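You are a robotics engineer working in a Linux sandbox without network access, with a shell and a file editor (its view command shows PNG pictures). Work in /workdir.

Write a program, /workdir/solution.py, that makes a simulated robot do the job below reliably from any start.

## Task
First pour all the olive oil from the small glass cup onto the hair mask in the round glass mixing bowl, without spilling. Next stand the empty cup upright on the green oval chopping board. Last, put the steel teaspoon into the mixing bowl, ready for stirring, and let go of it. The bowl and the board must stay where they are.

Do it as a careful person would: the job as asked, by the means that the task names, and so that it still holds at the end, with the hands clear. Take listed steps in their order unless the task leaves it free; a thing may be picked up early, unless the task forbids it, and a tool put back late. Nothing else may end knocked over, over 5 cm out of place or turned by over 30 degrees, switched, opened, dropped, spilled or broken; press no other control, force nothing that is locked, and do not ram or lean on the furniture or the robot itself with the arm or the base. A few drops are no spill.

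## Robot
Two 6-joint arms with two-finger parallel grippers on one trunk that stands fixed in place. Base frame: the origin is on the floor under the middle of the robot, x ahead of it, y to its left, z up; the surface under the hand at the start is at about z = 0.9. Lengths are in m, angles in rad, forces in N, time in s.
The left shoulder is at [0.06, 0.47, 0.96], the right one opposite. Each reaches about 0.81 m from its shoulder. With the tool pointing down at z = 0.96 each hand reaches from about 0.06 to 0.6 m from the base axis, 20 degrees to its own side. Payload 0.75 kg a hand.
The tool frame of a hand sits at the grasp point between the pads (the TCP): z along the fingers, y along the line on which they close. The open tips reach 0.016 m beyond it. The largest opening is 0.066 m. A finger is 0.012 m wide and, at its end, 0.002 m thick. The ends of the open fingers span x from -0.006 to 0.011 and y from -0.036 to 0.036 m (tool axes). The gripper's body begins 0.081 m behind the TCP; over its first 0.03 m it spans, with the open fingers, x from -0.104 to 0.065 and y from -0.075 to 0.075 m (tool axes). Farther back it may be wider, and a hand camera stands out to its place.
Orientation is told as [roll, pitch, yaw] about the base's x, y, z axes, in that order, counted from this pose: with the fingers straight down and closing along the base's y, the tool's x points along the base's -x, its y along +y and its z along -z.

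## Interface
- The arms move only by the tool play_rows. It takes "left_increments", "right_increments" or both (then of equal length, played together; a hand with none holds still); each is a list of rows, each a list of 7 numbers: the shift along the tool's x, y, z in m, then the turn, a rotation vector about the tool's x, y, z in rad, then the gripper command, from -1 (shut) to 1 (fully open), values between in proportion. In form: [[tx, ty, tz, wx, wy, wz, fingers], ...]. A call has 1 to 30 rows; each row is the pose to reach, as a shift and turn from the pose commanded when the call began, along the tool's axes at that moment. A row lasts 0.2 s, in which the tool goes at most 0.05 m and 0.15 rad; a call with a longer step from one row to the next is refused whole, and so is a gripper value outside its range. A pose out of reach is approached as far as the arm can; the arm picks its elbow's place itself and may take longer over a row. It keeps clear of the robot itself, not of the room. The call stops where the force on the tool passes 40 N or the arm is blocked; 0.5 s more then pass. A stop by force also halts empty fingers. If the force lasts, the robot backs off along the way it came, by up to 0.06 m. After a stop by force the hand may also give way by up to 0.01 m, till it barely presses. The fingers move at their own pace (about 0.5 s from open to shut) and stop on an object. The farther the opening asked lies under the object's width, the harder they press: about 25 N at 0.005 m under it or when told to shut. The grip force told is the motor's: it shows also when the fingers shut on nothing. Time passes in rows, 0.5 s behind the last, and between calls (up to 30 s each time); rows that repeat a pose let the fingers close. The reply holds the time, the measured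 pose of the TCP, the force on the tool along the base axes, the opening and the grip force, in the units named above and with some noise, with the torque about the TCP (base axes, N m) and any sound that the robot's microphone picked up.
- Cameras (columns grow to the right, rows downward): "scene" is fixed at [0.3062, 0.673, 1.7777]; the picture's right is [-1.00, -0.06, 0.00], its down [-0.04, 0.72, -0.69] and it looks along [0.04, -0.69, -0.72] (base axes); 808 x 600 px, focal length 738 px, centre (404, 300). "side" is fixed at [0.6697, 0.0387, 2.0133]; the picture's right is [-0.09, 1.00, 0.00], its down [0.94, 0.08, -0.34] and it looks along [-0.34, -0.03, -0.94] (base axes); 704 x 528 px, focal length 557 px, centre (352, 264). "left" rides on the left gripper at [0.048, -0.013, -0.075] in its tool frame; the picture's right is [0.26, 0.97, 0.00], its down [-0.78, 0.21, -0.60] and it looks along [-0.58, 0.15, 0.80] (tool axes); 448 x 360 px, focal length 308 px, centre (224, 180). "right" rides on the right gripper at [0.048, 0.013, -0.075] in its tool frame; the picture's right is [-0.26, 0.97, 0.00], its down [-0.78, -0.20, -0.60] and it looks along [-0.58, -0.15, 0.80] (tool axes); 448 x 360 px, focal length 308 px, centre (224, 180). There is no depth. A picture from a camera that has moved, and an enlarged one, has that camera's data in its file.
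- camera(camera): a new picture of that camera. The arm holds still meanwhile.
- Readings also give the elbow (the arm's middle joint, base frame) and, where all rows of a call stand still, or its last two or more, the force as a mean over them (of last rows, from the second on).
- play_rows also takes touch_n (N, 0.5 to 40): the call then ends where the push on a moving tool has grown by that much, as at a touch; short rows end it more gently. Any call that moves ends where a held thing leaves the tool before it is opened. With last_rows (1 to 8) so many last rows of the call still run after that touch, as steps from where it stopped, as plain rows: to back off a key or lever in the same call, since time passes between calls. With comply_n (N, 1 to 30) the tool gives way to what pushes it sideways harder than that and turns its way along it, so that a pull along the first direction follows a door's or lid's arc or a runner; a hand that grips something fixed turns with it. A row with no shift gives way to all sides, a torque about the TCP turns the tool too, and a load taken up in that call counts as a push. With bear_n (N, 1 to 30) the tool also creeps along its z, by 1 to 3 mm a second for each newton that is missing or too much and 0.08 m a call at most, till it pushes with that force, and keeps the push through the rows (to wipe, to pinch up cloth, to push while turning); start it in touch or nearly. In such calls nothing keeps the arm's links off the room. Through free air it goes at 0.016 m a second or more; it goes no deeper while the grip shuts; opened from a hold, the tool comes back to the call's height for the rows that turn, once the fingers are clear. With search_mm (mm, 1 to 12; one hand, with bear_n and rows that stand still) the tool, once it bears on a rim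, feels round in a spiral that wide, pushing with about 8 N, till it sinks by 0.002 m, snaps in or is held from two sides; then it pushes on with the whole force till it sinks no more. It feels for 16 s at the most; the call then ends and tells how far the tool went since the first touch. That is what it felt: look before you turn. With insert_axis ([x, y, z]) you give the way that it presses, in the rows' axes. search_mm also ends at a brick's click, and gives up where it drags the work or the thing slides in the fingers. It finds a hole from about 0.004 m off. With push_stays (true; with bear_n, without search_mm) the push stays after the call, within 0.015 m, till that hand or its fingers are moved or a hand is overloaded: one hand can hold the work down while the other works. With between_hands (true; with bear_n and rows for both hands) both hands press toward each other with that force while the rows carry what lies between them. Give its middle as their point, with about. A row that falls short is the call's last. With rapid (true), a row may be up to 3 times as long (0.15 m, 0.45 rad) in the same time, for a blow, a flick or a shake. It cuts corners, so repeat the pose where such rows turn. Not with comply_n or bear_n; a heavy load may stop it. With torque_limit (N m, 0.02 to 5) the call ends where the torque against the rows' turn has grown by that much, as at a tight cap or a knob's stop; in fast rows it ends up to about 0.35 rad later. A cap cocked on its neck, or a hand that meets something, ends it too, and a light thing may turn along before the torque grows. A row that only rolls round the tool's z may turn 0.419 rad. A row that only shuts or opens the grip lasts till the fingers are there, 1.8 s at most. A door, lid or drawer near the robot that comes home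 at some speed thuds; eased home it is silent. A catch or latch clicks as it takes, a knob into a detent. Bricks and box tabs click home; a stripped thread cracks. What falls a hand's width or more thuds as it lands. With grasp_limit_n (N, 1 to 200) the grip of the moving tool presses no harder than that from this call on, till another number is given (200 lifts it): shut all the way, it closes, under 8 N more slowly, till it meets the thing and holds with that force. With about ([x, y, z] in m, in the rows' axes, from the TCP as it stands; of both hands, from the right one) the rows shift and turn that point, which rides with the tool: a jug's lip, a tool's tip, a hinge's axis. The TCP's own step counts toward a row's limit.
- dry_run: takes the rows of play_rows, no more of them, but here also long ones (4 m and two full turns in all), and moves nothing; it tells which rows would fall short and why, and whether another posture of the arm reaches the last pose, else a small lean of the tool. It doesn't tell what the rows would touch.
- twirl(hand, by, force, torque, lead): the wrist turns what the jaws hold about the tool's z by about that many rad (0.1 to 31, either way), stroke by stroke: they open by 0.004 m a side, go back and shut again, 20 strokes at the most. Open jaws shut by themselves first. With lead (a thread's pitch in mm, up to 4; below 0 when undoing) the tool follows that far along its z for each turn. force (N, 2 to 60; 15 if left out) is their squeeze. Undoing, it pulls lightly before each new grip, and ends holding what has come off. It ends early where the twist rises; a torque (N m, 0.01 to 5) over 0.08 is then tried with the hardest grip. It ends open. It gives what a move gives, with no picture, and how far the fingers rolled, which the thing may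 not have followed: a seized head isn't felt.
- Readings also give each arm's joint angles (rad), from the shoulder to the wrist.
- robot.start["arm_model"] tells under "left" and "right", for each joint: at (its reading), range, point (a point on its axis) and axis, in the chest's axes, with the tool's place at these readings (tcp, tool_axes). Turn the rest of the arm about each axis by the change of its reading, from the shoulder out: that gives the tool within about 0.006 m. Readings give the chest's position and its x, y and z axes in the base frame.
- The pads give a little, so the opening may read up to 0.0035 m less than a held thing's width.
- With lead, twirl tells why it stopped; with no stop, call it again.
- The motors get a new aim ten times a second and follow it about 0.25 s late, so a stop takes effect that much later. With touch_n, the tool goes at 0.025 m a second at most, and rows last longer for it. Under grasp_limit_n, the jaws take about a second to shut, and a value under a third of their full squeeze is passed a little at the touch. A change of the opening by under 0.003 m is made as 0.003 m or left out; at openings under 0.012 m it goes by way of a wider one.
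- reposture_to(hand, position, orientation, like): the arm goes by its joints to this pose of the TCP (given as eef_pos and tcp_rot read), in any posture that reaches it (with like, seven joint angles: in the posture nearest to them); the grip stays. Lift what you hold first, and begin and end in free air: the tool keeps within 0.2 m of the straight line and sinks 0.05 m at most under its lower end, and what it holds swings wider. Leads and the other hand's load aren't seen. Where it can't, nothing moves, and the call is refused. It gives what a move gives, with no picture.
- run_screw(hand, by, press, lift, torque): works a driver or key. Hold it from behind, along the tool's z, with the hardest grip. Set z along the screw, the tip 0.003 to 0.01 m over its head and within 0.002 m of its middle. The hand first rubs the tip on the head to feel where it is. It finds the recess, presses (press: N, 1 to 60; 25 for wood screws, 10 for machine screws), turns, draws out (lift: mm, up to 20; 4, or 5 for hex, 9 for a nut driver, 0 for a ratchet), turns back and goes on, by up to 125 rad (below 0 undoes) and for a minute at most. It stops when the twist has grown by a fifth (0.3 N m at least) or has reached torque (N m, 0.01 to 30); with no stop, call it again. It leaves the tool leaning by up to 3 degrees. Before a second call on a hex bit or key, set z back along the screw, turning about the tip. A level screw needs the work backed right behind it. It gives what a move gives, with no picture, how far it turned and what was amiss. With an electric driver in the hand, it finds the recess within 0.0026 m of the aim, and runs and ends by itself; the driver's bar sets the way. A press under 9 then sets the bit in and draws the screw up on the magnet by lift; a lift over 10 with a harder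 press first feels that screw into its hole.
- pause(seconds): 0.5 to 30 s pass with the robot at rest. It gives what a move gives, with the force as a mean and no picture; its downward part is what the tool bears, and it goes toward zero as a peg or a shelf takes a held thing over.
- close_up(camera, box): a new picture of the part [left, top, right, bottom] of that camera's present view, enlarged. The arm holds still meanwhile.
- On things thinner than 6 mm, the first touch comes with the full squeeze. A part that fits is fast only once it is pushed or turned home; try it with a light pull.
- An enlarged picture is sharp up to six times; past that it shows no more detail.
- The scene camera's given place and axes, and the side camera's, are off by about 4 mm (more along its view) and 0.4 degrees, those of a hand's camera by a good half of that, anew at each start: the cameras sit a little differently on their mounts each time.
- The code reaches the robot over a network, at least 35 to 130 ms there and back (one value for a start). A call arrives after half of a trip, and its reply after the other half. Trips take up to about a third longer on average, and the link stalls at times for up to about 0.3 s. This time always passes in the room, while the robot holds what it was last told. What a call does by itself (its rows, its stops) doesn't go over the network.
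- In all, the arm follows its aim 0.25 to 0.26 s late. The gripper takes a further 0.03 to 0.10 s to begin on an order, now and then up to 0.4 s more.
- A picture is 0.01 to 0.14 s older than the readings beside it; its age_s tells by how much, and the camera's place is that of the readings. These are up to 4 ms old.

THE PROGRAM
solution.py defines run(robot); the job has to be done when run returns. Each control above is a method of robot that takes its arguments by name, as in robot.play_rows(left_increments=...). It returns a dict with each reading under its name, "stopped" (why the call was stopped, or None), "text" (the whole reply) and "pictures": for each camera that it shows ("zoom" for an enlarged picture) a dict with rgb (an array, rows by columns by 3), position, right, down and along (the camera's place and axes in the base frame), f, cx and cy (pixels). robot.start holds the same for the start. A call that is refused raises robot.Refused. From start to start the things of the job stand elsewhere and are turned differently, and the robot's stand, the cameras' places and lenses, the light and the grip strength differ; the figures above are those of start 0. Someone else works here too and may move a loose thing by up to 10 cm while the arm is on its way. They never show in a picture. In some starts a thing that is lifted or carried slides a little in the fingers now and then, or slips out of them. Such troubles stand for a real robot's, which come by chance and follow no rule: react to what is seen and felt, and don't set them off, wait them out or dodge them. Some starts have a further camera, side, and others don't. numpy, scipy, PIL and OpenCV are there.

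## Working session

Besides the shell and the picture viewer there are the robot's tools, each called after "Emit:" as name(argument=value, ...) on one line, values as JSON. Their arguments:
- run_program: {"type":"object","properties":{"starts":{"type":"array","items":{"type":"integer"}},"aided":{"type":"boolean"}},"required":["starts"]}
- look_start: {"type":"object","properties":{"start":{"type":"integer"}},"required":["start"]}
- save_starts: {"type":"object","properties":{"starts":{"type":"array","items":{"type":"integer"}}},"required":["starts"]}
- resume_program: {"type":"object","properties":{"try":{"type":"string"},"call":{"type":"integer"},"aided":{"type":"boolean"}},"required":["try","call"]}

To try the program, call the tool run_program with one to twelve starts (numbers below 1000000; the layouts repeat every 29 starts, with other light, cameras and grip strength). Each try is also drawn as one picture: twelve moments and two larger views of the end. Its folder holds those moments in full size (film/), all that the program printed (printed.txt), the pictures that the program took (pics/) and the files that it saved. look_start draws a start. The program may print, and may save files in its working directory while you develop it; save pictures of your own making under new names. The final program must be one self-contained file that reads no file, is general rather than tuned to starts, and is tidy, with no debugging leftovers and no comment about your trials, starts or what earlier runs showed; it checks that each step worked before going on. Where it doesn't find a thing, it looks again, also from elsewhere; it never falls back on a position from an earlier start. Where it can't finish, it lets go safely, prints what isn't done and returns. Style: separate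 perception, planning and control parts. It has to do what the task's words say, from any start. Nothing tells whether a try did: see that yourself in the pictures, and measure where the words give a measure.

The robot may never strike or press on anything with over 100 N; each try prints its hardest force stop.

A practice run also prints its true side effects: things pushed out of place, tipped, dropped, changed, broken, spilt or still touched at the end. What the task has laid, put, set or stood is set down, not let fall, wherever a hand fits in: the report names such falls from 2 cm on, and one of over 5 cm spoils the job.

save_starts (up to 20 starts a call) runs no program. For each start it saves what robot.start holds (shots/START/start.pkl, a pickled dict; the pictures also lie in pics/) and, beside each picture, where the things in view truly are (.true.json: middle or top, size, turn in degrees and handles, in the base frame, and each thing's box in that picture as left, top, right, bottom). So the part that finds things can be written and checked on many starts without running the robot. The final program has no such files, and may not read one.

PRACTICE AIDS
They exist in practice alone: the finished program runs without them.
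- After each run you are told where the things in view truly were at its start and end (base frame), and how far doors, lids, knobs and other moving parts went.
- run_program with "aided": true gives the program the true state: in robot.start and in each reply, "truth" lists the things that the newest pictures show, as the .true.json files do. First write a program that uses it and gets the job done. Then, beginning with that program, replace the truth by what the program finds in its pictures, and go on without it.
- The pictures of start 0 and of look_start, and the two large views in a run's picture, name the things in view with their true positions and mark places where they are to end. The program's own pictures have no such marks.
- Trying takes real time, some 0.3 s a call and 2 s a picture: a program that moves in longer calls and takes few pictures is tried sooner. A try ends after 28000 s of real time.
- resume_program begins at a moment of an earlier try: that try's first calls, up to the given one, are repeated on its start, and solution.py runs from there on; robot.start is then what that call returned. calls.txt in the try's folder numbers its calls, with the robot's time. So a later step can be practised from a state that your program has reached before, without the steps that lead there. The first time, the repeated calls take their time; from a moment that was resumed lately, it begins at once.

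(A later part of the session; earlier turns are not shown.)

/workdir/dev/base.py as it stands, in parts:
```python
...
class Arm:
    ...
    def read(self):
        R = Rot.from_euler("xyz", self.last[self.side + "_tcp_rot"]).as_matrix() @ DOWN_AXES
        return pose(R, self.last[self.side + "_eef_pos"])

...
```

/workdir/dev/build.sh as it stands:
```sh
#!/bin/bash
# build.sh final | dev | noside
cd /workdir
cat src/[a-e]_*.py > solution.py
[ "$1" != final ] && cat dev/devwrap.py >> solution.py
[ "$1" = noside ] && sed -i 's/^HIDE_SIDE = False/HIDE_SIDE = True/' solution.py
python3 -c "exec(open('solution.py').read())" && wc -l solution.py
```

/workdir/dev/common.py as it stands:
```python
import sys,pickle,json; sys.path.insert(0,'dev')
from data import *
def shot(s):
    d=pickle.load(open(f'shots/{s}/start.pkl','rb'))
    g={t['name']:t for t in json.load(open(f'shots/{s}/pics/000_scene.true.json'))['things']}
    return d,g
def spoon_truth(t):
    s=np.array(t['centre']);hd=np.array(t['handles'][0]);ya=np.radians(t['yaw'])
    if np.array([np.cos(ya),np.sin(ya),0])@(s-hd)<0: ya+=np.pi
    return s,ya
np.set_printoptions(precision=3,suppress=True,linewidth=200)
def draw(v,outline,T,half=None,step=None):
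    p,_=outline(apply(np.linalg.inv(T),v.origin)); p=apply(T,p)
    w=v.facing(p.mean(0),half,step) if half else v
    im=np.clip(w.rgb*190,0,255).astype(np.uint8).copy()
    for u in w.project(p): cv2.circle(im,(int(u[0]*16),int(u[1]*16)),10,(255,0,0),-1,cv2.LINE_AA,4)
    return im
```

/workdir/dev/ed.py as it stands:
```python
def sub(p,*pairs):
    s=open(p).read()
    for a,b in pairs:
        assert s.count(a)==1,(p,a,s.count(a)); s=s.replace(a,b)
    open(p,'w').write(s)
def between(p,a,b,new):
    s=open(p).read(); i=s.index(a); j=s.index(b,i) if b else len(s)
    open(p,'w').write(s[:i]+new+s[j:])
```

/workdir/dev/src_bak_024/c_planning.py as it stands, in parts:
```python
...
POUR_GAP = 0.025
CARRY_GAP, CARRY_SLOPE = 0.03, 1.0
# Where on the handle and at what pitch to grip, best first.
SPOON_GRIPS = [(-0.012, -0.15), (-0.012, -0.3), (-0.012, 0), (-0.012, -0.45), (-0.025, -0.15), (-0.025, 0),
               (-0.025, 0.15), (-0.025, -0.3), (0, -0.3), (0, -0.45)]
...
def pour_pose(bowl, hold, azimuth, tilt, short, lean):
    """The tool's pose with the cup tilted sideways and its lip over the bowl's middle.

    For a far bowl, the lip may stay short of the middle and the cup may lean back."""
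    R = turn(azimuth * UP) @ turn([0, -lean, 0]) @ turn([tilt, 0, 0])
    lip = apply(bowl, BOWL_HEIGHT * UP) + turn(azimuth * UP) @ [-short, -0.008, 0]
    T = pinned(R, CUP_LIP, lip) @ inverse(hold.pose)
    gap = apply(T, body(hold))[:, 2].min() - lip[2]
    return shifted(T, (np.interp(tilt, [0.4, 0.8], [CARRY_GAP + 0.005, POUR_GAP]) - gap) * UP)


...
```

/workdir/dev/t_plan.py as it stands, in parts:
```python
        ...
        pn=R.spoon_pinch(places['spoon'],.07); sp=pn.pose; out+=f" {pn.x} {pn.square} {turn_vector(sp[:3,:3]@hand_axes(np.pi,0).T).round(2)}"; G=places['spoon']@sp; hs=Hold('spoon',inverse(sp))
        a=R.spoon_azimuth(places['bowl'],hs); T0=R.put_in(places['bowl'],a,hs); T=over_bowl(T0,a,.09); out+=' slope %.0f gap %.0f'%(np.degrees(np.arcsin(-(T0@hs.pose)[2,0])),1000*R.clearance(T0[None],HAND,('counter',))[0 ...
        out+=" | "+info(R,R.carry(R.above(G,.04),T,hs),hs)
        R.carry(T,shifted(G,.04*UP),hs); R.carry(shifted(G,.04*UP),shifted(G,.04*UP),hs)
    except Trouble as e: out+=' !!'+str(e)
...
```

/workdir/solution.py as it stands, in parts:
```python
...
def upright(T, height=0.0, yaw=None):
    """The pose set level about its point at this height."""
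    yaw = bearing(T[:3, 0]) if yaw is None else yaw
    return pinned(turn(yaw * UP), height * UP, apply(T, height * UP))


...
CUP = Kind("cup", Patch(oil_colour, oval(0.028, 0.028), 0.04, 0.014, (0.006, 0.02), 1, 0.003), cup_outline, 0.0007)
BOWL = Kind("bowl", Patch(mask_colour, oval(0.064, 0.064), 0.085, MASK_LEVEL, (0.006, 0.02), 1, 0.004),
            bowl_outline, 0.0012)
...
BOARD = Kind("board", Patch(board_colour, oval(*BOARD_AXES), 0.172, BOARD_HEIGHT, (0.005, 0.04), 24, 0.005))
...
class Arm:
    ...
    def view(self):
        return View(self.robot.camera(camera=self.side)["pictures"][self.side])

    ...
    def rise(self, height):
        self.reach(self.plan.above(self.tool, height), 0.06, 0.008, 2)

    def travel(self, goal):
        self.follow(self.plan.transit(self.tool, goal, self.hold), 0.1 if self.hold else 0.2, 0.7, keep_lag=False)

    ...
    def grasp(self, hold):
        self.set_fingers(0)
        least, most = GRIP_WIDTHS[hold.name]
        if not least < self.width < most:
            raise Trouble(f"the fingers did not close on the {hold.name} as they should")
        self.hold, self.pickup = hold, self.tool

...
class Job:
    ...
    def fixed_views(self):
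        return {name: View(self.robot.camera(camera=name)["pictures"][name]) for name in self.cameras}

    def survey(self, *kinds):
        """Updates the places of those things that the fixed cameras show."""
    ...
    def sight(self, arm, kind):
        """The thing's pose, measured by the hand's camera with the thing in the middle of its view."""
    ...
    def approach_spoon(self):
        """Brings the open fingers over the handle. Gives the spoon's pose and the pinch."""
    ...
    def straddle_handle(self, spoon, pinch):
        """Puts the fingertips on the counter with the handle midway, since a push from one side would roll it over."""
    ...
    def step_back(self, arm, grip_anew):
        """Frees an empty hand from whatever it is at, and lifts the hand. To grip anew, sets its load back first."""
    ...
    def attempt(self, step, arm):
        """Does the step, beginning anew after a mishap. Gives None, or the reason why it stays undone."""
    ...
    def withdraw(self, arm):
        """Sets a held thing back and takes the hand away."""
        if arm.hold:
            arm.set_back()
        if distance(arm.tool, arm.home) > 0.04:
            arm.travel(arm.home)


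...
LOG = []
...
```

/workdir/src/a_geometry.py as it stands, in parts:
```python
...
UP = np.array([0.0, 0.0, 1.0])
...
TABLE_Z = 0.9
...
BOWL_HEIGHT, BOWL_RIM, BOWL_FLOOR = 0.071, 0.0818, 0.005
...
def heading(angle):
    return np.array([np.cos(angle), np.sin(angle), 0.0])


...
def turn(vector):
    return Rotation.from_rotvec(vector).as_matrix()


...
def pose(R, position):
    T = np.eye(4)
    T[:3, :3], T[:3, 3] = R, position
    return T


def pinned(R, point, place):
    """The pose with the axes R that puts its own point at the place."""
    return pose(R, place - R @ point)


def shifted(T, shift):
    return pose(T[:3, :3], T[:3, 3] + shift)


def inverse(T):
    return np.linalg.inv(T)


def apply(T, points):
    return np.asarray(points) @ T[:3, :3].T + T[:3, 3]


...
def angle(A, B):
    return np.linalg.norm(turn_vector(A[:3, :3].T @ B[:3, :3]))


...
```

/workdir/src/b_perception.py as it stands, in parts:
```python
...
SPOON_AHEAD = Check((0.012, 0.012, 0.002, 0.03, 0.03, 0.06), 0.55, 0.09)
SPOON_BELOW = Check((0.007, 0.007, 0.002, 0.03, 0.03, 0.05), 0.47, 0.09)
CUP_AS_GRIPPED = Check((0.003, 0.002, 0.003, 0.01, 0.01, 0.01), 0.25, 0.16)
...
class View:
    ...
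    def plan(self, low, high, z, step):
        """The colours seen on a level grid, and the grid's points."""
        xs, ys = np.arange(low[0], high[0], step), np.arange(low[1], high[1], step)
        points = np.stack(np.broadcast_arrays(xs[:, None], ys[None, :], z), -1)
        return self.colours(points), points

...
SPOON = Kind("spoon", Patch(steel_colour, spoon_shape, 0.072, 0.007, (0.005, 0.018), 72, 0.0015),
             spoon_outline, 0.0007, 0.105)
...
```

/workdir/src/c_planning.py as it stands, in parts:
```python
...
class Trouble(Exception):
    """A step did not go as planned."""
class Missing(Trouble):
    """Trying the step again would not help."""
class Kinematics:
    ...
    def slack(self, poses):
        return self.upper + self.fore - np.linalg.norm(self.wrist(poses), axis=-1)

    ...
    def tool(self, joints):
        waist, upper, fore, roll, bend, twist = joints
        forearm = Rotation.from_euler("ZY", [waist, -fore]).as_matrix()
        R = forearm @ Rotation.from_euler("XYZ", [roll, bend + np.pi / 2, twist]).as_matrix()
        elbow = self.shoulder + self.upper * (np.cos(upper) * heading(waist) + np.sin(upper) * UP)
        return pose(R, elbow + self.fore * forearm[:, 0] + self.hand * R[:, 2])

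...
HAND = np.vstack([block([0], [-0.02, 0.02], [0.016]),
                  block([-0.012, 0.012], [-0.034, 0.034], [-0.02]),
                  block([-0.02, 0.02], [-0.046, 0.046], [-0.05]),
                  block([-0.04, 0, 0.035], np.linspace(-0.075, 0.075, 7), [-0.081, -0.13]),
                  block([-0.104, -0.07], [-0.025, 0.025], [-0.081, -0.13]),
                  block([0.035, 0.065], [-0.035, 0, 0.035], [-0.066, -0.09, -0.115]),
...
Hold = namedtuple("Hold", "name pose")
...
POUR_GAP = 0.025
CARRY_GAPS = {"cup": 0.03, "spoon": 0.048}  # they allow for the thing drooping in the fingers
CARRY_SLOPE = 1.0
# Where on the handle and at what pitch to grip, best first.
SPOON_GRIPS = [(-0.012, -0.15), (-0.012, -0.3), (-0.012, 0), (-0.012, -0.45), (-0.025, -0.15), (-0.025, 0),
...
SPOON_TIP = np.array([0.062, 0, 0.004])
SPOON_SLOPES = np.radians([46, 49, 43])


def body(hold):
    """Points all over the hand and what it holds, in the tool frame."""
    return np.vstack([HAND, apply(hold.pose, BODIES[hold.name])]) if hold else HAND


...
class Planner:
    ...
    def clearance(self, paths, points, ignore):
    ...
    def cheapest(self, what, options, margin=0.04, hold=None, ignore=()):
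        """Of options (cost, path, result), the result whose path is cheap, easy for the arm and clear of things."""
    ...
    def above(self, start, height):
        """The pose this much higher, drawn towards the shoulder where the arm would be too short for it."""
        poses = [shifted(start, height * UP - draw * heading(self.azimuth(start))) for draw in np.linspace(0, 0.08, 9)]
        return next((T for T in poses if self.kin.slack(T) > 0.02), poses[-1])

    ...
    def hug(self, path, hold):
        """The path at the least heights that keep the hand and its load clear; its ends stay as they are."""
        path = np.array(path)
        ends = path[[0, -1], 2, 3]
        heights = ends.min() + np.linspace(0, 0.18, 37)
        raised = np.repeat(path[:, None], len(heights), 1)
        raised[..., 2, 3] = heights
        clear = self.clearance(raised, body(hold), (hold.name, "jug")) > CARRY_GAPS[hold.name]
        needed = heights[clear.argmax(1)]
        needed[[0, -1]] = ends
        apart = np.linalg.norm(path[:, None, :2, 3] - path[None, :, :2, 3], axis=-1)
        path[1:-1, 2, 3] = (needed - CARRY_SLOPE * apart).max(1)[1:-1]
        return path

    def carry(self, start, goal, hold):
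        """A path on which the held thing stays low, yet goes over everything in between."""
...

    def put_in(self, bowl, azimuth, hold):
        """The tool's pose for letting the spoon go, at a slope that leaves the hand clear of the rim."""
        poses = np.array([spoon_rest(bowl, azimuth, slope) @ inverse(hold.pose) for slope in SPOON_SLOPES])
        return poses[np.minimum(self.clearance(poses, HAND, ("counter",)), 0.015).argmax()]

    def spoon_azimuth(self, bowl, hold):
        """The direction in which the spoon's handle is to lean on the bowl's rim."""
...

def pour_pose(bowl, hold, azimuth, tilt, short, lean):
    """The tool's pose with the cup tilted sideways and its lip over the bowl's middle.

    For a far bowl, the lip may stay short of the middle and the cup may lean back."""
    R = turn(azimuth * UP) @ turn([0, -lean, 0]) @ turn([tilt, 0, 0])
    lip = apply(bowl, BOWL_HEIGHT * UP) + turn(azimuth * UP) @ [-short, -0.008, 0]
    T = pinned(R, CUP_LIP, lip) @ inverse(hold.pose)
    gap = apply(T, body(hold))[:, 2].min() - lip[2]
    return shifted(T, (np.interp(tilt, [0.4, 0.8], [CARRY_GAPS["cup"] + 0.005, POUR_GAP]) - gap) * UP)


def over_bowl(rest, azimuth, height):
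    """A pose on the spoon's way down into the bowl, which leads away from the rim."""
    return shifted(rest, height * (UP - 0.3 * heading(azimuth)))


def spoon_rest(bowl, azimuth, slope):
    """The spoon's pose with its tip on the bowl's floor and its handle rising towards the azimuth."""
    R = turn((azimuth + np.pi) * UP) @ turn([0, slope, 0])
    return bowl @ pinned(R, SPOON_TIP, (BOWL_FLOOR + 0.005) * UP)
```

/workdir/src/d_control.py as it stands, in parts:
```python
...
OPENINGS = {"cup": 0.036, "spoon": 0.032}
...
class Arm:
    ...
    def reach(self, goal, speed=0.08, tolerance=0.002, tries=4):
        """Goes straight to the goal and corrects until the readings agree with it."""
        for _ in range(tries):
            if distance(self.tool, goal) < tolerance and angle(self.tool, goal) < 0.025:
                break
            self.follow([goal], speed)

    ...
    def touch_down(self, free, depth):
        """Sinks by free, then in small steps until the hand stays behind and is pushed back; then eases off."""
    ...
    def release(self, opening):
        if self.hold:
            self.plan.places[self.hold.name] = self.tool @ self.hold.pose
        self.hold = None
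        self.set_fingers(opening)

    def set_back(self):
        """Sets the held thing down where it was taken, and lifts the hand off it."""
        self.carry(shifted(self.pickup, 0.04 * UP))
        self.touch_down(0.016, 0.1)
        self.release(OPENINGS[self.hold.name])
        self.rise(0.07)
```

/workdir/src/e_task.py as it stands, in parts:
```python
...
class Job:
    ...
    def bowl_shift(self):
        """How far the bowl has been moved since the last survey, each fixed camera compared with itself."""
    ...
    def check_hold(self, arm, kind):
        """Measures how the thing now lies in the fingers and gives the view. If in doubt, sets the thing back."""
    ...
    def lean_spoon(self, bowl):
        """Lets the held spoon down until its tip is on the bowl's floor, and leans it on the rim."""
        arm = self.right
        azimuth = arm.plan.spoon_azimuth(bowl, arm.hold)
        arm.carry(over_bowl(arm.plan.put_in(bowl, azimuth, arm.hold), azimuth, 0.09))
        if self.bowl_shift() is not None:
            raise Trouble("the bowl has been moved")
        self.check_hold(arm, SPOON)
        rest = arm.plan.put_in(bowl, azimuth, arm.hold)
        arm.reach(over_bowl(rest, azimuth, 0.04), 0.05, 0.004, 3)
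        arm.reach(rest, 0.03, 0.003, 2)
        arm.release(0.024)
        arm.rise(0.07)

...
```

```bash
cd /workdir; cp -r src dev/src_bak_029; cat > /tmp/e.py <<'EOF'
exec(open('dev/ed.py').read())
P='src/c_planning.py'
sub(P,
('''CARRY_GAPS = {"cup": 0.03, "spoon": 0.048}  # they allow for the thing drooping in the fingers
CARRY_SLOPE = 1.0
''','''CARRY_GAP, CARRY_SLOPE = 0.03, 1.0
DANGLES = {"cup": 0.075, "spoon": 0.15}  # how far from the TCP a thing can come to hang if it slides in the fingers
'''),
('''SPOON_SLOPES = np.radians([46, 49, 43])
''','''SPOON_SLOPES = np.radians([46, 43, 49, 52, 55])
'''),
('CARRY_GAPS["cup"] + 0.005','CARRY_GAP + 0.005'),
('''        """The path at the least heights that keep the hand and its load clear; its ends stay as they are."""
''','''        """The path at the least heights that keep hand and load clear, however the load hangs. Its ends stay."""
'''),
('np.linspace(0, 0.18, 37)','np.linspace(0, 0.24, 49)'),
('''        clear = self.clearance(raised, body(hold), (hold.name, "jug")) > CARRY_GAPS[hold.name]
''','''        clear = self.clearance(raised, body(hold), (hold.name, "jug")) > CARRY_GAP
        clear &= self.clearance(raised, np.zeros((1, 3)), (hold.name, "jug", "counter")) > DANGLES[hold.name]
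'''))
between(P,'    def put_in(','\n\ndef pour_pose','''    def put_in(self, bowl, hold, start=None):
        """The tool's poses high over the bowl, half way in, and where it lets the spoon go."""
        options = []
        for yaw, slope, short in product(np.linspace(-1.2, 1.2, 17), SPOON_SLOPES, (0, 0.008, 0.016)):
            azimuth = self.azimuth(bowl) + yaw
            rest = spoon_rest(bowl, azimuth, slope, short) @ inverse(hold.pose)
            top = TABLE_Z + BOWL_HEIGHT + DANGLES["spoon"] - rest[2, 3]
            path = [shifted(rest, up * UP - back * heading(azimuth)) for up, back in ((top, 0.06), (0.04, 0.012), (0, 0))]
            tight = max(0, 1 - self.clearance(rest, HAND, ("counter",)) / 0.016)
            cost = 0.3 * abs(yaw) + 3 * abs(slope - SPOON_SLOPES[0]) + 20 * short + 8 * tight ** 2
            if tight < 1:
                options.append((cost + (0 if start is None else angle(start, rest)), path, path))
        return self.cheapest("put the spoon in", options, 0.03, hold, ignore=("counter", "bowl"))
''')
between(P,'def over_bowl(',None,'''def spoon_rest(bowl, azimuth, slope, short):
    """The spoon's pose with its tip on the bowl's floor, short of its middle, and its handle rising to the azimuth."""
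    R = turn((azimuth + np.pi) * UP) @ turn([0, slope, 0])
    return bowl @ pinned(R, SPOON_TIP, (BOWL_FLOOR + 0.005) * UP - short * heading(azimuth))


''')
D='src/d_control.py'
between(D,'    def set_back(','        self.release(OPENINGS[self.hold.name])','''    def set_back(self):
        """Sets the held thing down where it was taken, feeling for the counter from as high up as it may hang."""
        height = np.clip(self.tool[2, 3] - self.pickup[2, 3], 0.04, DANGLES[self.hold.name])
        self.carry(self.plan.above(self.pickup, height))
        self.touch_down(0.016, height + 0.06)
''')
E='src/e_task.py'
between(E,'        azimuth = arm.plan.spoon_azimuth','        arm.release(0.024)','''        arm.carry(arm.plan.put_in(bowl, arm.hold)[0])
        if self.bowl_shift() is not None:
            raise Trouble("the bowl has been moved")
        self.check_hold(arm, SPOON)
        _, halfway, rest = arm.plan.put_in(bowl, arm.hold, arm.tool)
        arm.reach(halfway, 0.06, 0.004, 3)
        arm.reach(rest, 0.03, 0.003, 2)
''')
sub('dev/t_plan.py',
("a=R.spoon_azimuth(places['bowl'],hs); T0=R.put_in(places['bowl'],a,hs); T=over_bowl(T0,a,.09); out+=","T,_,T0=R.put_in(places['bowl'],hs); out+=' tip %.0f sl %s'%(1000*np.linalg.norm((apply(T0@hs.pose,SPOON_TIP)-places['bowl'][:3,3])[:2]),(1000*R.kin.slack(np.array([T,T0]))).round()); out+="),
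("R.carry(T,shifted(G,.04*UP),hs);","R.carry(T,R.above(G,.15),hs); R.put_in(places['bowl'],Hold('spoon',pose(turn([0,-.25,0]),[0,0,0])@hs.pose),T);R.put_in(places['bowl'],Hold('spoon',pose(turn([0,.25,0]),[0,0,0])@hs.pose),T);"))
EOF
python3 /tmp/e.py; tail -12 src/c_planning.py; python3 dev/t_plan.py | sed 's/\[[^]]*sd[^]]*\]//g' | cut -c1-330
```

```text
    lip = apply(bowl, BOWL_HEIGHT * UP) + turn(azimuth * UP) @ [-short, -0.008, 0]
    T = pinned(R, CUP_LIP, lip) @ inverse(hold.pose)
    gap = apply(T, body(hold))[:, 2].min() - lip[2]
    return shifted(T, (np.interp(tilt, [0.4, 0.8], [CARRY_GAP + 0.005, POUR_GAP]) - gap) * UP)


def spoon_rest(bowl, azimuth, slope, short):
    """The spoon's pose with its tip on the bowl's floor, short of its middle, and its handle rising to the azimuth."""
    R = turn((azimuth + np.pi) * UP) @ turn([0, slope, 0])
    return bowl @ pinned(R, SPOON_TIP, (BOWL_FLOOR + 0.005) * UP - short * heading(azimuth))


0 pour 0.8@3 lip 13 lean 0   | room 0.9 clr 31 low 88/105/106 dq 0.03 | room 1.1 clr 33 low 60/60/105 dq 0.06 -0.012 True [-0.   -0.15  0.  ] tip 0 sl [ 99. 121.] slope 46 gap 14 | room 1.2 clr 82 low 67/167/189 dq 0.13 1.9s
1 pour 0.8@3 lip 13 lean 0   | room 0.9 clr 31 low 69/105/106 dq 0.02 | room 1.1 clr 31 low 60/60/105 dq 0.06 -0.012 True [-0.   -0.15  0.  ] tip 0 sl [54. 67.] slope 46 gap 14 | room 1.4 clr 86 low 101/164/184 dq 0.08 1.9s
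2 pour 1.1@0 lip 8 lean 0   | room 1.1 clr 30 low 40/103/106 dq 0.03 | room 1.4 clr 30 low 60/60/105 dq 0.05 -0.012 True [-0.   -0.15  0.  ] tip 0 sl [72. 88.] slope 46 gap 14 | room 1.5 clr 86 low 139/177/189 dq 0.09 1.8s
3 pour 0.8@3 lip 13 lean 0   | room 0.9 clr 31 low 79/105/106 dq 0.03 | room 1.1 clr 31 low 60/60/105 dq 0.06 -0.012 True [0. 0. 0.] tip 0 sl [72. 85.] slope 43 gap 12 | room 0.7 clr 72 low 161/183/191 dq 0.09 !!no way to put the spoon in 1.6s
4 pour 1.2@0 lip 8 lean 0   | room 1.2 clr 31 low 86/105/106 dq 0.03 | room 1.5 clr 31 low 60/60/105 dq 0.05 -0.012 True [-0.   -0.15  0.  ] tip 0 sl [37. 45.] slope 49 gap 16 | room 0.9 clr 83 low 47/129/169 dq 0.13 1.8s
5 pour 0.8@0 lip 13 lean 6   | room 0.8 clr 31 low 45/103/106 dq 0.03 | room 1.1 clr 32 low 58/59/103 dq 0.07 -0.012 True [0. 0. 0.] tip 0 sl [110. 131.] slope 43 gap 12 | room 1.3 clr 88 low 159/194/209 dq 0.08 !!no way to put the spoon in 1.6s
6 pour 1.2@0 lip 8 lean 0   | room 1.2 clr 31 low 91/105/106 dq 0.03 | room 1.5 clr 31 low 60/60/105 dq 0.05 -0.012 True [0. 0. 0.] tip 0 sl [42. 50.] slope 43 gap 12 | room 0.8 clr 90 low 161/183/194 dq 0.08 !!no way to put the spoon in 1.5s
7 pour 1.2@0 lip 8 lean 0   | room 1.2 clr 30 low 81/105/106 dq 0.03 | room 1.5 clr 31 low 60/60/105 dq 0.05 -0.012 True [-0.   -0.15  0.  ] tip 0 sl [36. 45.] slope 49 gap 16 | room 0.9 clr 83 low 151/166/177 dq 0.11 1.8s
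8 pour 0.8@0 lip 22 lean 6   | room 0.8 clr 31 low 79/104/106 dq 0.02 | room 1.0 clr 31 low 58/60/103 dq 0.06 -0.012 True [-0.   -0.15  0.  ] tip 0 sl [37. 46.] slope 49 gap 16 | room 0.9 clr 83 low 86/148/172 dq 0.11 1.7s
9 pour 1.0@3 lip 13 lean 0   | room 1.0 clr 31 low 83/105/106 dq 0.02 | room 1.2 clr 30 low 60/60/105 dq 0.05 -0.012 True [0. 0. 0.] tip 0 sl [62. 74.] slope 43 gap 12 | room 1.0 clr 33 low 72/168/189 dq 0.08 !!no way to put the spoon in 1.6s
10 pour 0.9@0 lip 31 lean 6   | room 0.9 clr 32 low 84/104/106 dq 0.02 | room 1.1 clr 30 low 58/60/103 dq 0.06 -0.012 True [0. 0. 0.] tip 0 sl [100. 118.] slope 43 gap 12 | room 1.5 clr 83 low 159/189/202 dq 0.09 !!no way to put the spoon in 1.5s
11 pour 1.1@0 lip 8 lean 0   | room 1.1 clr 30 low 57/105/106 dq 0.03 | room 1.3 clr 30 low 60/60/105 dq 0.05 -0.012 True [-0.   -0.15  0.  ] tip 0 sl [56. 71.] slope 46 gap 14 | room 1.4 clr 86 low 104/164/184 dq 0.09 1.9s
12 pour 1.0@11 lip 8 lean 0   | room 1.1 clr 30 low 40/103/106 dq 0.03 | room 1.3 clr 30 low 60/60/105 dq 0.04 -0.012 True [-0.   -0.15  0.  ] tip 0 sl [73. 91.] slope 46 gap 14 | room 1.7 clr 86 low 151/174/184 dq 0.09 1.8s
13 pour 1.1@0 lip 8 lean 0   | room 1.1 clr 31 low 82/105/106 dq 0.03 | room 1.4 clr 31 low 60/60/105 dq 0.04 -0.012 True [-0.   -0.15  0.  ] tip 0 sl [34. 42.] slope 49 gap 16 | room 0.9 clr 83 low 41/151/177 dq 0.09 1.9s
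14 pour 1.1@0 lip 8 lean 0   | room 1.1 clr 31 low 50/105/106 dq 0.03 | room 1.4 clr 30 low 60/60/105 dq 0.05 -0.012 True [-0.  -0.3  0. ] tip 0 sl [36. 49.] slope 49 gap 17 | room 0.8 clr 81 low 152/182/186 dq 0.11 1.9s
15 pour 0.8@0 lip 31 lean 6   | room 0.8 clr 31 low 60/103/106 dq 0.02 | room 1.1 clr 30 low 58/60/103 dq 0.06 -0.012 True [-0.   -0.15  0.  ] tip 0 sl [ 82. 100.] slope 46 gap 14 | room 1.4 clr 62 low 58/165/189 dq 0.09 1.9s
16 pour 1.2@0 lip 8 lean 0   | room 1.2 clr 31 low 61/105/106 dq 0.04 | room 1.5 clr 31 low 60/60/105 dq 0.05 -0.012 True [0. 0. 0.] tip 0 sl [42. 50.] slope 43 gap 12 | room 0.7 clr 56 low 161/177/184 dq 0.11 !!no way to put the spoon in 1.6s
17 pour 1.0@0 lip 8 lean 0   | room 1.0 clr 31 low 40/105/106 dq 0.04 | room 1.3 clr 30 low 60/60/105 dq 0.05 -0.012 True [-0.   -0.15  0.  ] tip 0 sl [68. 84.] slope 46 gap 14 | room 1.4 clr 86 low 135/177/189 dq 0.08 1.9s
18 pour 0.8@3 lip 13 lean 0   | room 0.8 clr 30 low 40/103/106 dq 0.04 | room 1.0 clr 30 low 60/60/105 dq 0.06 -0.012 True [-0.   -0.15  0.  ] tip 0 sl [155. 191.] slope 46 gap 14 | room 2.3 clr 83 low 121/178/197 dq 0.09 1.8s
19 pour 1.3@0 lip 8 lean 0   | room 1.3 clr 30 low 40/100/106 dq 0.04 | room 1.5 clr 30 low 60/60/105 dq 0.06 -0.012 True [-0.   -0.15  0.  ] tip 0 sl [116. 141.] slope 46 gap 14 | room 1.2 clr 83 low 145/184/201 dq 0.09 1.9s
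20 pour 1.2@0 lip 8 lean 0   | room 1.2 clr 30 low 55/105/106 dq 0.04 | room 1.4 clr 31 low 60/60/105 dq 0.05 -0.012 True [-0.   -0.15  0.  ] tip 0 sl [37. 45.] slope 49 gap 16 | room 0.9 clr 83 low 70/135/169 dq 0.12 1.7s
21 pour 1.3@0 lip 8 lean 0   | room 1.3 clr 30 low 75/105/106 dq 0.03 | room 1.6 clr 30 low 60/60/105 dq 0.04 -0.012 True [-0.   -0.15  0.  ] tip 0 sl [53. 67.] slope 46 gap 14 | room 1.4 clr 86 low 146/168/179 dq 0.10 1.8s
22 pour 1.3@0 lip 8 lean 0   | room 1.3 clr 31 low 82/105/106 dq 0.03 | room 1.5 clr 31 low 60/60/105 dq 0.05 -0.012 True [-0.   -0.15  0.  ] tip 0 sl [35. 46.] slope 46 gap 14 | room 0.9 clr 86 low 157/174/182 dq 0.11 1.7s
23 pour 1.6@0 lip 8 lean 0   | room 1.4 clr 30 low 56/105/106 dq 0.02 | room 1.8 clr 31 low 60/60/105 dq 0.04 -0.012 True [-0.   -0.15  0.  ] tip 0 sl [80. 98.] slope 46 gap 14 | room 0.9 clr 74 low 41/159/186 dq 0.10 1.8s
24 pour 1.1@0 lip 8 lean 0   | room 1.1 clr 30 low 44/105/106 dq 0.04 | room 1.4 clr 30 low 60/60/105 dq 0.05 -0.012 True [-0.   -0.15  0.  ] tip 0 sl [66. 82.] slope 46 gap 14 | room 1.2 clr 86 low 133/177/189 dq 0.08 1.7s
25 pour 0.8@3 lip 13 lean 0   | room 0.8 clr 30 low 42/105/106 dq 0.03 | room 1.0 clr 30 low 60/60/105 dq 0.06 -0.025 True [0.   0.15 0.  ] tip 8 sl [104. 122.] slope 43 gap 10 | room 0.7 clr 40 low 136/177/189 dq 0.13 1.9s
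26 pour 0.8@3 lip 13 lean 0   | room 0.9 clr 31 low 63/105/106 dq 0.03 | room 1.1 clr 31 low 60/60/105 dq 0.06 -0.012 True [-0.   -0.15  0.  ] tip 0 sl [54. 67.] slope 46 gap 14 | room 1.2 clr 86 low 136/175/187 dq 0.09 1.7s
27 pour 1.0@0 lip 13 lean 6   | room 1.0 clr 30 low 40/82/106 dq 0.03 | room 1.1 clr 31 low 58/59/103 dq 0.07 -0.012 True [-0.   -0.15  0.  ] tip 0 sl [136. 166.] slope 46 gap 14 | room 1.4 clr 83 low 154/192/206 dq 0.08 1.9s
28 pour 1.2@0 lip 8 lean 0   | room 1.2 clr 30 low 58/105/106 dq 0.03 | room 1.5 clr 31 low 60/60/105 dq 0.05 -0.012 True [0. 0. 0.] tip 0 sl [42. 50.] slope 43 gap 12 | room 0.9 clr 90 low 154/181/193 dq 0.08 !!no way to put the spoon in 1.6s
```

```bash
cd /workdir; sed -i 's/np.radians(\[46, 43, 49, 52, 55\])/np.radians([46, 43, 40, 49, 52, 55])/' src/c_planning.py; cat > dev/x_hang.py <<'EOF'

def _run(robot):
    global SPOON_GRIPS
    job = Job(robot); arm = job.right
    job.survey(BOWL, BOARD, CUP, SPOON)
    rnd = np.random.default_rng(int(abs(job.places["bowl"][1, 3]) * 1e5))
    bowl = upright(job.sight(arm, BOWL), BOWL_HEIGHT, 0)
    def limit(n):
        for _ in range(2): arm.reply = robot.play_rows(right_increments=[[0, 0, 0, 0, 0, 0, -1]] * 5, grasp_limit_n=n)
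    def cycle(slide, theta):
        global SPOON_GRIPS
        SPOON_GRIPS = [(-0.012 - slide, p) for p in (-0.15, -0.3, 0)]
        job.survey(SPOON)
        spoon, pinch = job.approach_spoon()
        job.straddle_handle(spoon, pinch)
        if not pinch.square: raise Missing("not square")
        nominal = pinch.pose.copy(); nominal[0, 3] += slide
        arm.grasp(Hold("spoon", inverse(nominal)))
        if theta:
            limit(1)
            arm.rise((0.082 + slide) * np.sin(theta))
            robot.pause(seconds=1.0)
            limit(200)
        arm.rise(0.04)
        arm.view(); LOG[-1]["notes"].append(f"TEST low {slide} {theta}"); LOG[-1]["test"] = (arm.tool, arm.hold.pose)
        arm.carry(arm.plan.put_in(bowl, arm.hold)[0])
        job.fixed_views()
        arm.view(); LOG[-1]["notes"].append(f"TEST top {slide} {theta}"); LOG[-1]["test"] = (arm.tool, arm.hold.pose)
        arm.set_back()
    for k, (slide, theta) in enumerate([(0, 0), (0.033, 1.3), (0, 0.9), (0.02, 0.6), (0.04, 0.35), (0.012, 1.3), (0.03, 0.9)]):
        why = job.attempt(lambda: cycle(slide, theta), arm)
        if why: print("FAILED", k, why); break
        job.step_back(arm, False); arm.travel(arm.home)
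    job.attempt(lambda: job.withdraw(arm), arm)
EOF
dev/build.sh dev; cat dev/x_hang.py >> solution.py
```

```text
1232 solution.py
```

Emit:
run_program(starts=[116,120,122], aided=true)

```text
start 116: the program ran to its end; ended at 350 s after 205 calls; force stops 0; side effects: none; picture: runs/030_start116/film.png
truly, at the start (base frame, m): small glass cup middle [0.392, 0.056, 0.925], turned -1.0 degrees; glass mixing bowl middle [0.424, -0.084, 0.936], turned 3.0 degrees; green chopping board top [0.485, 0.24, 0.905], turned 0.0 degrees; teaspoon middle [0.443, -0.383, 0.907], turned -7.0 degrees; probe thermometer middle [0.525, -0.64, 0.907], turned -90.0 degrees; piece of avocado middle [0.571, 0.516, 0.917], turned -150.0 degrees; piece of avocado middle [0.565, 0.563, 0.915], turned -70.0 degrees; inner ring knob middle [0.621, -0.444, 0.958], turned to 0.0 degrees (shut 0.0, open 150.0); oval chopping board middle [0.47, 0.238, 0.902], turned 0.0 degrees; piece of avocado middle [0.605, 0.545, 0.917], turned -15.0 degrees; side plate middle [0.6, 0.54, 0.91], turned -90.0 degrees; piece of avocado middle [0.622, 0.505, 0.917], turned 60.0 degrees; piece of avocado middle [0.614, 0.583, 0.919], turned 140.0 degrees; piece of avocado middle [0.646, 0.535, 0.917], turned -80.0 degrees; slice of banana middle [0.554, 0.734, 0.915], turned 63.0 degrees; outer ring knob middle [0.591, -0.742, 0.958], turned to 0.0 degrees (shut 0.0, open 150.0)
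truly, at the end (base frame, m): small glass cup middle [0.392, 0.056, 0.925], turned -1.0 degrees; glass mixing bowl middle [0.424, -0.084, 0.936], turned 3.0 degrees; green chopping board top [0.485, 0.24, 0.905], turned 0.0 degrees; teaspoon middle [0.44, -0.381, 0.907], turned -6.0 degrees; probe thermometer middle [0.525, -0.64, 0.907], turned -90.0 degrees; piece of avocado middle [0.571, 0.516, 0.917], turned -150.0 degrees; piece of avocado middle [0.565, 0.563, 0.915], turned -70.0 degrees; inner ring knob middle [0.621, -0.444, 0.958], turned to 0.0 degrees (shut 0.0, open 150.0); oval chopping board middle [0.47, 0.238, 0.902], turned 0.0 degrees; piece of avocado middle [0.605, 0.545, 0.917], turned -15.0 degrees; side plate middle [0.6, 0.54, 0.91], turned -90.0 degrees; piece of avocado middle [0.622, 0.505, 0.917], turned 60.0 degrees; piece of avocado middle [0.614, 0.583, 0.919], turned 140.0 degrees; piece of avocado middle [0.646, 0.535, 0.917], turned -80.0 degrees; slice of banana middle [0.554, 0.734, 0.915], turned 63.0 degrees; outer ring knob middle [0.591, -0.742, 0.958], turned to 0.0 degrees (shut 0.0, open 150.0)
truly, parts that move: inner ring knob turns from 0 (shut) to 150 (open) degrees: 0 at the start, 0 to 0 on the way, 0 at the end; outer ring knob turns from 0 (shut) to 150 (open) degrees: 0 at the start, 0 to 0 on the way, 0 at the end
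trouble at 103 the spoon is not where it was expected
trouble at 118 the spoon is not where it was expected
trouble at 132 the spoon is not where it was expected
trouble at 146 the spoon is not where it was expected
trouble at 160 the spoon is not where it was expected
trouble at 175 the spoon is not where it was expected
trouble at 188 the spoon is not where it was expected
trouble at 201 the spoon is not where it was expected
FAILED 1 the spoon is not where it was expected

start 120: the program ran to its end; ended at 365 s after 207 calls; force stops 0; side effects: none; picture: runs/030_start120/film.png
truly, at the start (base frame, m): small glass cup middle [0.45, 0.145, 0.925], turned -4.0 degrees; glass mixing bowl middle [0.47, 0.0, 0.936], turned -90.0 degrees; green chopping board top [0.485, 0.34, 0.905], turned 0.0 degrees; teaspoon middle [0.43, -0.282, 0.907], turned 15.0 degrees; oval chopping board middle [0.47, 0.338, 0.902], turned 0.0 degrees; probe thermometer middle [0.525, -0.54, 0.907], turned -90.0 degrees; piece of avocado middle [0.571, 0.616, 0.917], turned -150.0 degrees; outer ring knob middle [0.591, -0.642, 0.958], turned to 0.0 degrees (shut 0.0, open 150.0); inner ring knob middle [0.621, -0.344, 0.958], turned to 0.0 degrees (shut 0.0, open 150.0); piece of avocado middle [0.565, 0.663, 0.915], turned -70.0 degrees; piece of avocado middle [0.622, 0.605, 0.917], turned 60.0 degrees; side plate middle [0.6, 0.64, 0.91], turned -90.0 degrees; piece of avocado middle [0.605, 0.645, 0.917], turned -15.0 degrees
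truly, at the end (base frame, m): small glass cup middle [0.45, 0.145, 0.925], turned -4.0 degrees; glass mixing bowl middle [0.47, 0.0, 0.936], turned -90.0 degrees; green chopping board top [0.485, 0.34, 0.905], turned 0.0 degrees; teaspoon middle [0.428, -0.282, 0.907], turned 15.0 degrees; probe thermometer middle [0.525, -0.54, 0.907], turned -90.0 degrees; oval chopping board middle [0.47, 0.338, 0.902], turned 0.0 degrees; outer ring knob middle [0.591, -0.642, 0.958], turned to 0.0 degrees (shut 0.0, open 150.0); piece of avocado middle [0.571, 0.616, 0.917], turned -150.0 degrees; inner ring knob middle [0.621, -0.344, 0.958], turned to 0.0 degrees (shut 0.0, open 150.0); piece of avocado middle [0.565, 0.663, 0.915], turned -70.0 degrees; piece of avocado middle [0.622, 0.605, 0.917], turned 60.0 degrees; side plate middle [0.6, 0.64, 0.91], turned -90.0 degrees; piece of avocado middle [0.605, 0.645, 0.917], turned -15.0 degrees
truly, parts that move: outer ring knob turns from 0 (shut) to 150 (open) degrees: 0 at the start, 0 to 0 on the way, 0 at the end; inner ring knob turns from 0 (shut) to 150 (open) degrees: 0 at the start, 0 to 0 on the way, 0 at the end
trouble at 99 the spoon is not where it was expected
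trouble at 113 the spoon is not where it was expected
trouble at 128 the spoon is not where it was expected
trouble at 143 the spoon is not where it was expected
trouble at 158 the spoon is not where it was expected
trouble at 173 the spoon is not where it was expected
trouble at 188 the spoon is not where it was expected
trouble at 203 the spoon is not where it was expected
FAILED 1 the spoon is not where it was expected

start 122: the program ran to its end; ended at 581 s after 456 calls; force stops 0; side effects: none; picture: runs/030_start122/film.png
truly, at the start (base frame, m): small glass cup middle [0.46, 0.139, 0.925], turned 87.0 degrees; glass mixing bowl middle [0.47, 0.0, 0.936], turned -90.0 degrees; green chopping board top [0.485, 0.34, 0.905], turned 0.0 degrees; teaspoon middle [0.308, -0.113, 0.907], turned -120.0 degrees; oval chopping board middle [0.47, 0.338, 0.902], turned 0.0 degrees; probe thermometer middle [0.525, -0.54, 0.907], turned -90.0 degrees; piece of avocado middle [0.571, 0.616, 0.917], turned -150.0 degrees; outer ring knob middle [0.591, -0.642, 0.958], turned to 0.0 degrees (shut 0.0, open 150.0); inner ring knob middle [0.621, -0.344, 0.958], turned to 0.0 degrees (shut 0.0, open 150.0); piece of avocado middle [0.565, 0.663, 0.915], turned -70.0 degrees; piece of avocado middle [0.622, 0.605, 0.917], turned 60.0 degrees; side plate middle [0.6, 0.64, 0.91], turned -90.0 degrees; piece of avocado middle [0.605, 0.645, 0.917], turned -15.0 degrees
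truly, at the end (base frame, m): small glass cup middle [0.46, 0.139, 0.925], turned 87.0 degrees; glass mixing bowl middle [0.47, 0.0, 0.936], turned -90.0 degrees; green chopping board top [0.485, 0.34, 0.905], turned 0.0 degrees; teaspoon middle [0.311, -0.127, 0.907], turned -120.0 degrees; probe thermometer middle [0.525, -0.54, 0.907], turned -90.0 degrees; oval chopping board middle [0.47, 0.338, 0.902], turned 0.0 degrees; piece of avocado middle [0.571, 0.616, 0.917], turned -150.0 degrees; outer ring knob middle [0.591, -0.642, 0.958], turned to 0.0 degrees (shut 0.0, open 150.0); inner ring knob middle [0.621, -0.344, 0.958], turned to 0.0 degrees (shut 0.0, open 150.0); piece of avocado middle [0.565, 0.663, 0.915], turned -70.0 degrees; piece of avocado middle [0.622, 0.605, 0.917], turned 60.0 degrees; side plate middle [0.6, 0.64, 0.91], turned -90.0 degrees; piece of avocado middle [0.605, 0.645, 0.917], turned -15.0 degrees
truly, parts that move: outer ring knob turns from 0 (shut) to 150 (open) degrees: 0 at the start, 0 to 0 on the way, 0 at the end; inner ring knob turns from 0 (shut) to 150 (open) degrees: 0 at the start, 0 to 0 on the way, 0 at the end; right cupboard door turns from 0 (shut) to 108 (open) degrees: 0 at the start, 0 to 0 on the way, 0 at the end
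trouble at 104 the spoon is not where it was expected
trouble at 374 the spoon is not where it was expected
trouble at 387 the spoon is not where it was expected
trouble at 398 the spoon is not where it was expected
trouble at 410 the spoon is not where it was expected
trouble at 421 the spoon is not where it was expected
trouble at 432 the spoon is not where it was expected
trouble at 443 the spoon is not where it was expected
trouble at 454 the spoon is not where it was expected
FAILED 4 the spoon is not where it was expected
```

```bash
cd /workdir; for r in 116 120 122; do python3 dev/rep.py 030_start$r | grep 'not where\|TEST' | cut -c1-170 | head -14; done; python3 dev/rep.py 030_start122 105 200 | grep -v touch_down | cut -c1-170 | tail -22
```

```text
30 _run><lambda>>cycle right TEST low 0 0
35 _run><lambda>>cycle right TEST top 0 0
103 mbda>>cycle>approach_spoon>recheck right {spoon 0.25 0.44 [436 -372 899] d[-2 -7 -1] r[ 0 -1 -1]} the spoon is not where it was expected
118 mbda>>cycle>approach_spoon>recheck right {spoon 0.25 0.43 [436 -372 899] d[-3 -7 -1] r[ 0 -1 -1]} the spoon is not where it was expected
132 mbda>>cycle>approach_spoon>recheck right {spoon 0.26 0.45 [435 -371 898] d[-3 -6 -2] r[ 0 -1 -1]} the spoon is not where it was expected
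146 mbda>>cycle>approach_spoon>recheck right {spoon 0.24 0.44 [435 -372 898] d[-3 -6 -2] r[-1 -1 -1]} the spoon is not where it was expected
160 mbda>>cycle>approach_spoon>recheck right {spoon 0.25 0.44 [435 -372 899] d[-3 -6 -1] r[ 0 -1 -1]} the spoon is not where it was expected
175 mbda>>cycle>approach_spoon>recheck right {spoon 0.26 0.42 [435 -372 899] d[-2 -7 -1] r[ 0 -1 -1]} the spoon is not where it was expected
188 mbda>>cycle>approach_spoon>recheck right {spoon 0.25 0.44 [435 -371 898] d[-2 -6 -2] r[ 0 -1 -1]} the spoon is not where it was expected
201 mbda>>cycle>approach_spoon>recheck right {spoon 0.28 0.45 [436 -371 898] d[-2 -6 -2] r[ 0 -1 -2]} the spoon is not where it was expected
30 _run><lambda>>cycle right TEST low 0 0
35 _run><lambda>>cycle right TEST top 0 0
99 mbda>>cycle>approach_spoon>recheck right {spoon 0.28 0.41 [426 -279 899] d[4 2 -1] r[ 1 -1  0]} the spoon is not where it was expected
113 mbda>>cycle>approach_spoon>recheck right {spoon 0.27 0.42 [425 -279 899] d[3 0 -1] r[ 0 -1  0]} the spoon is not where it was expected
128 mbda>>cycle>approach_spoon>recheck right {spoon 0.28 0.42 [425 -279 898] d[3 1 -2] r[ 1 -2  0]} the spoon is not where it was expected
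143 mbda>>cycle>approach_spoon>recheck right {spoon 0.28 0.42 [425 -279 898] d[2 0 -2] r[ 0 -2  0]} the spoon is not where it was expected
158 mbda>>cycle>approach_spoon>recheck right {spoon 0.29 0.42 [425 -279 898] d[3 1 -2] r[ 0 -2  0]} the spoon is not where it was expected
173 mbda>>cycle>approach_spoon>recheck right {spoon 0.29 0.42 [425 -280 898] d[3 1 -2] r[ 1 -1 -1]} the spoon is not where it was expected
188 mbda>>cycle>approach_spoon>recheck right {spoon 0.28 0.43 [424 -280 897] d[2 0 -3] r[ 1 -2 -1]} the spoon is not where it was expected
203 mbda>>cycle>approach_spoon>recheck right {spoon 0.29 0.42 [424 -280 898] d[2 0 -2] r[ 1 -2  0]} the spoon is not where it was expected
40 _run><lambda>>cycle right TEST low 0 0
44 _run><lambda>>cycle right TEST top 0 0
104 mbda>>cycle>approach_spoon>recheck right {spoon 0.14 0.45 [316 -115 898] d[3 3 -2] r[-2  1  0]} the spoon is not where it was expected
139 _run><lambda>>cycle right TEST low 0.033 1.3
143 _run><lambda>>cycle right TEST top 0.033 1.3
223 _run><lambda>>cycle right TEST low 0 0.9
227 _run><lambda>>cycle right TEST top 0 0.9
309 _run><lambda>>cycle right TEST low 0.02 0.6
313 _run><lambda>>cycle right TEST top 0.02 0.6
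374 mbda>>cycle>approach_spoon>recheck right {spoon 0.19 0.37 [315 -130 898] d[1 1 -2] r[0 1 0]} the spoon is not where it was expected
387 mbda>>cycle>approach_spoon>recheck right {spoon 0.18 0.41 [316 -128 897] d[2 1 -3] r[-2  1  0]} the spoon is not where it was expected
398 mbda>>cycle>approach_spoon>recheck right {spoon 0.18 0.40 [315 -130 898] d[0 1 -2] r[-1  1 -1]} the spoon is not where it was expected
410 mbda>>cycle>approach_spoon>recheck right {spoon 0.19 0.43 [316 -128 897] d[2 3 -3] r[-1  1  0]} the spoon is not where it was expected
421 mbda>>cycle>approach_spoon>recheck right {spoon 0.18 0.40 [315 -130 898] d[0 0 -2] r[-1  1  0]} the spoon is not where it was expected
136 _run><lambda>>cycle>limit 
137 _run><lambda>>cycle>rise>reach  t169 [330 -87 1050] lag[-2 -2 22] w8.1 Fz-7 | [315 -106 990] tilt 67 z[923 1057]
138 _run><lambda>>cycle>rise>reach  t170 [328 -90 1069] lag[-2 -2 18] w8.1 Fz11 | [314 -107 1009] tilt 69 z[941 1077]
139 _run><lambda>>cycle right TEST low 0.033 1.3
140 _run><lambda>>cycle>carry  t175 [453 -19 1135] lag[4 1 4] w8.1 Fz-4 | [471 7 1081] tilt 119 z[1016 1146]
141 _run><lambda>>cycle scene
142 _run><lambda>>cycle side
143 _run><lambda>>cycle right TEST top 0.033 1.3
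144 _run><lambda>>cycle>set_back>carry  t180 [328 -94 1072] lag[2 3 1] w8.1 Fz-6 | [315 -110 1011] tilt 70 z[943 1079]
188 cycle>set_back>release>set_fingers  t225 [329 -91 918] lag[1 0 0] w31.4 Fz3 | [303 -131 907] tilt 0 z[900 914]
189 <lambda>>cycle>set_back>rise>reach  t227 [329 -92 968] lag[1 2 20] w31.4 Fz-8 | [303 -131 907] tilt 0 z[900 914]
190 <lambda>>cycle>set_back>rise>reach  t228 [330 -91 985] lag[1 1 23] w31.4 Fz-8 | [303 -131 907] tilt 0 z[900 914]
191 _run>step_back>rise>reach  t231 [328 -91 1085] lag[3 1 3] w31.4 Fz-11 | [303 -131 907] tilt 0 z[900 914]
192 _run>step_back>rise>reach  t232 [329 -89 1069] lag[3 -1 -1] w31.4 Fz6 | [303 -131 907] tilt 0 z[900 914]
193 _run>travel  t236 [301 -470 1155] lag[-1 0 5] w31.4 Fz10 | [303 -131 907] tilt 0 z[900 914]
194 _run><lambda>>cycle>survey scene
195 _run><lambda>>cycle>survey side {spoon 0.26 1.00 [302 -122 900] d[0 -1 0] r[0 0 0]} {spoon 0.20 1.00 [297 -126 899] d[2 1 -1] r[0 0 0]}
196 pproach_spoon>sight>look_at>travel  t242 [243 -205 1043] lag[2 2 -2] w65.5 Fz7 | [303 -131 907] tilt 0 z[900 914]
197 cycle>approach_spoon>sight>look_at right {spoon 0.22 1.00 [306 -132 896] d[4 0 -4] r[0 2 2]} {spoon 0.14 0.77 [458 -41 894] d[8 14 -6] r[-1  4  0]} {spoon 0.14 0.81 [
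198 ambda>>cycle>approach_spoon>travel  t245 [289 -159 1023] lag[4 2 3] w65.5 Fz-7 | [303 -131 907] tilt 0 z[900 914]
199 mbda>>cycle>approach_spoon>recheck right {spoon 0.19 0.88 [306 -133 898] d[0 -1 -2] r[0 1 0]}
200 _run><lambda>>cycle>approach_spoon  t247 [311 -124 986] lag[3 4 3] w31.4 Fz-3 | [303 -131 907] tilt 0 z[900 914]
```

```bash
cd /workdir; sed -i 's/^SPOON_BELOW = Check((0.007, 0.007, 0.002, 0.03, 0.03, 0.05), 0.47, 0.09)/SPOON_BELOW = Check((0.007, 0.007, 0.002, 0.03, 0.03, 0.05), 0.33, 0.09)/' src/b_perception.py; grep -n SPOON_BELOW src/*.py; dev/build.sh dev; cat dev/x_hang.py >> solution.py
```

```text
src/b_perception.py:17:SPOON_BELOW = Check((0.007, 0.007, 0.002, 0.03, 0.03, 0.05), 0.33, 0.09)
src/e_task.py:201:        spoon = on_counter(self.recheck(arm, SPOON, spoon, SPOON_BELOW))
1232 solution.py
```

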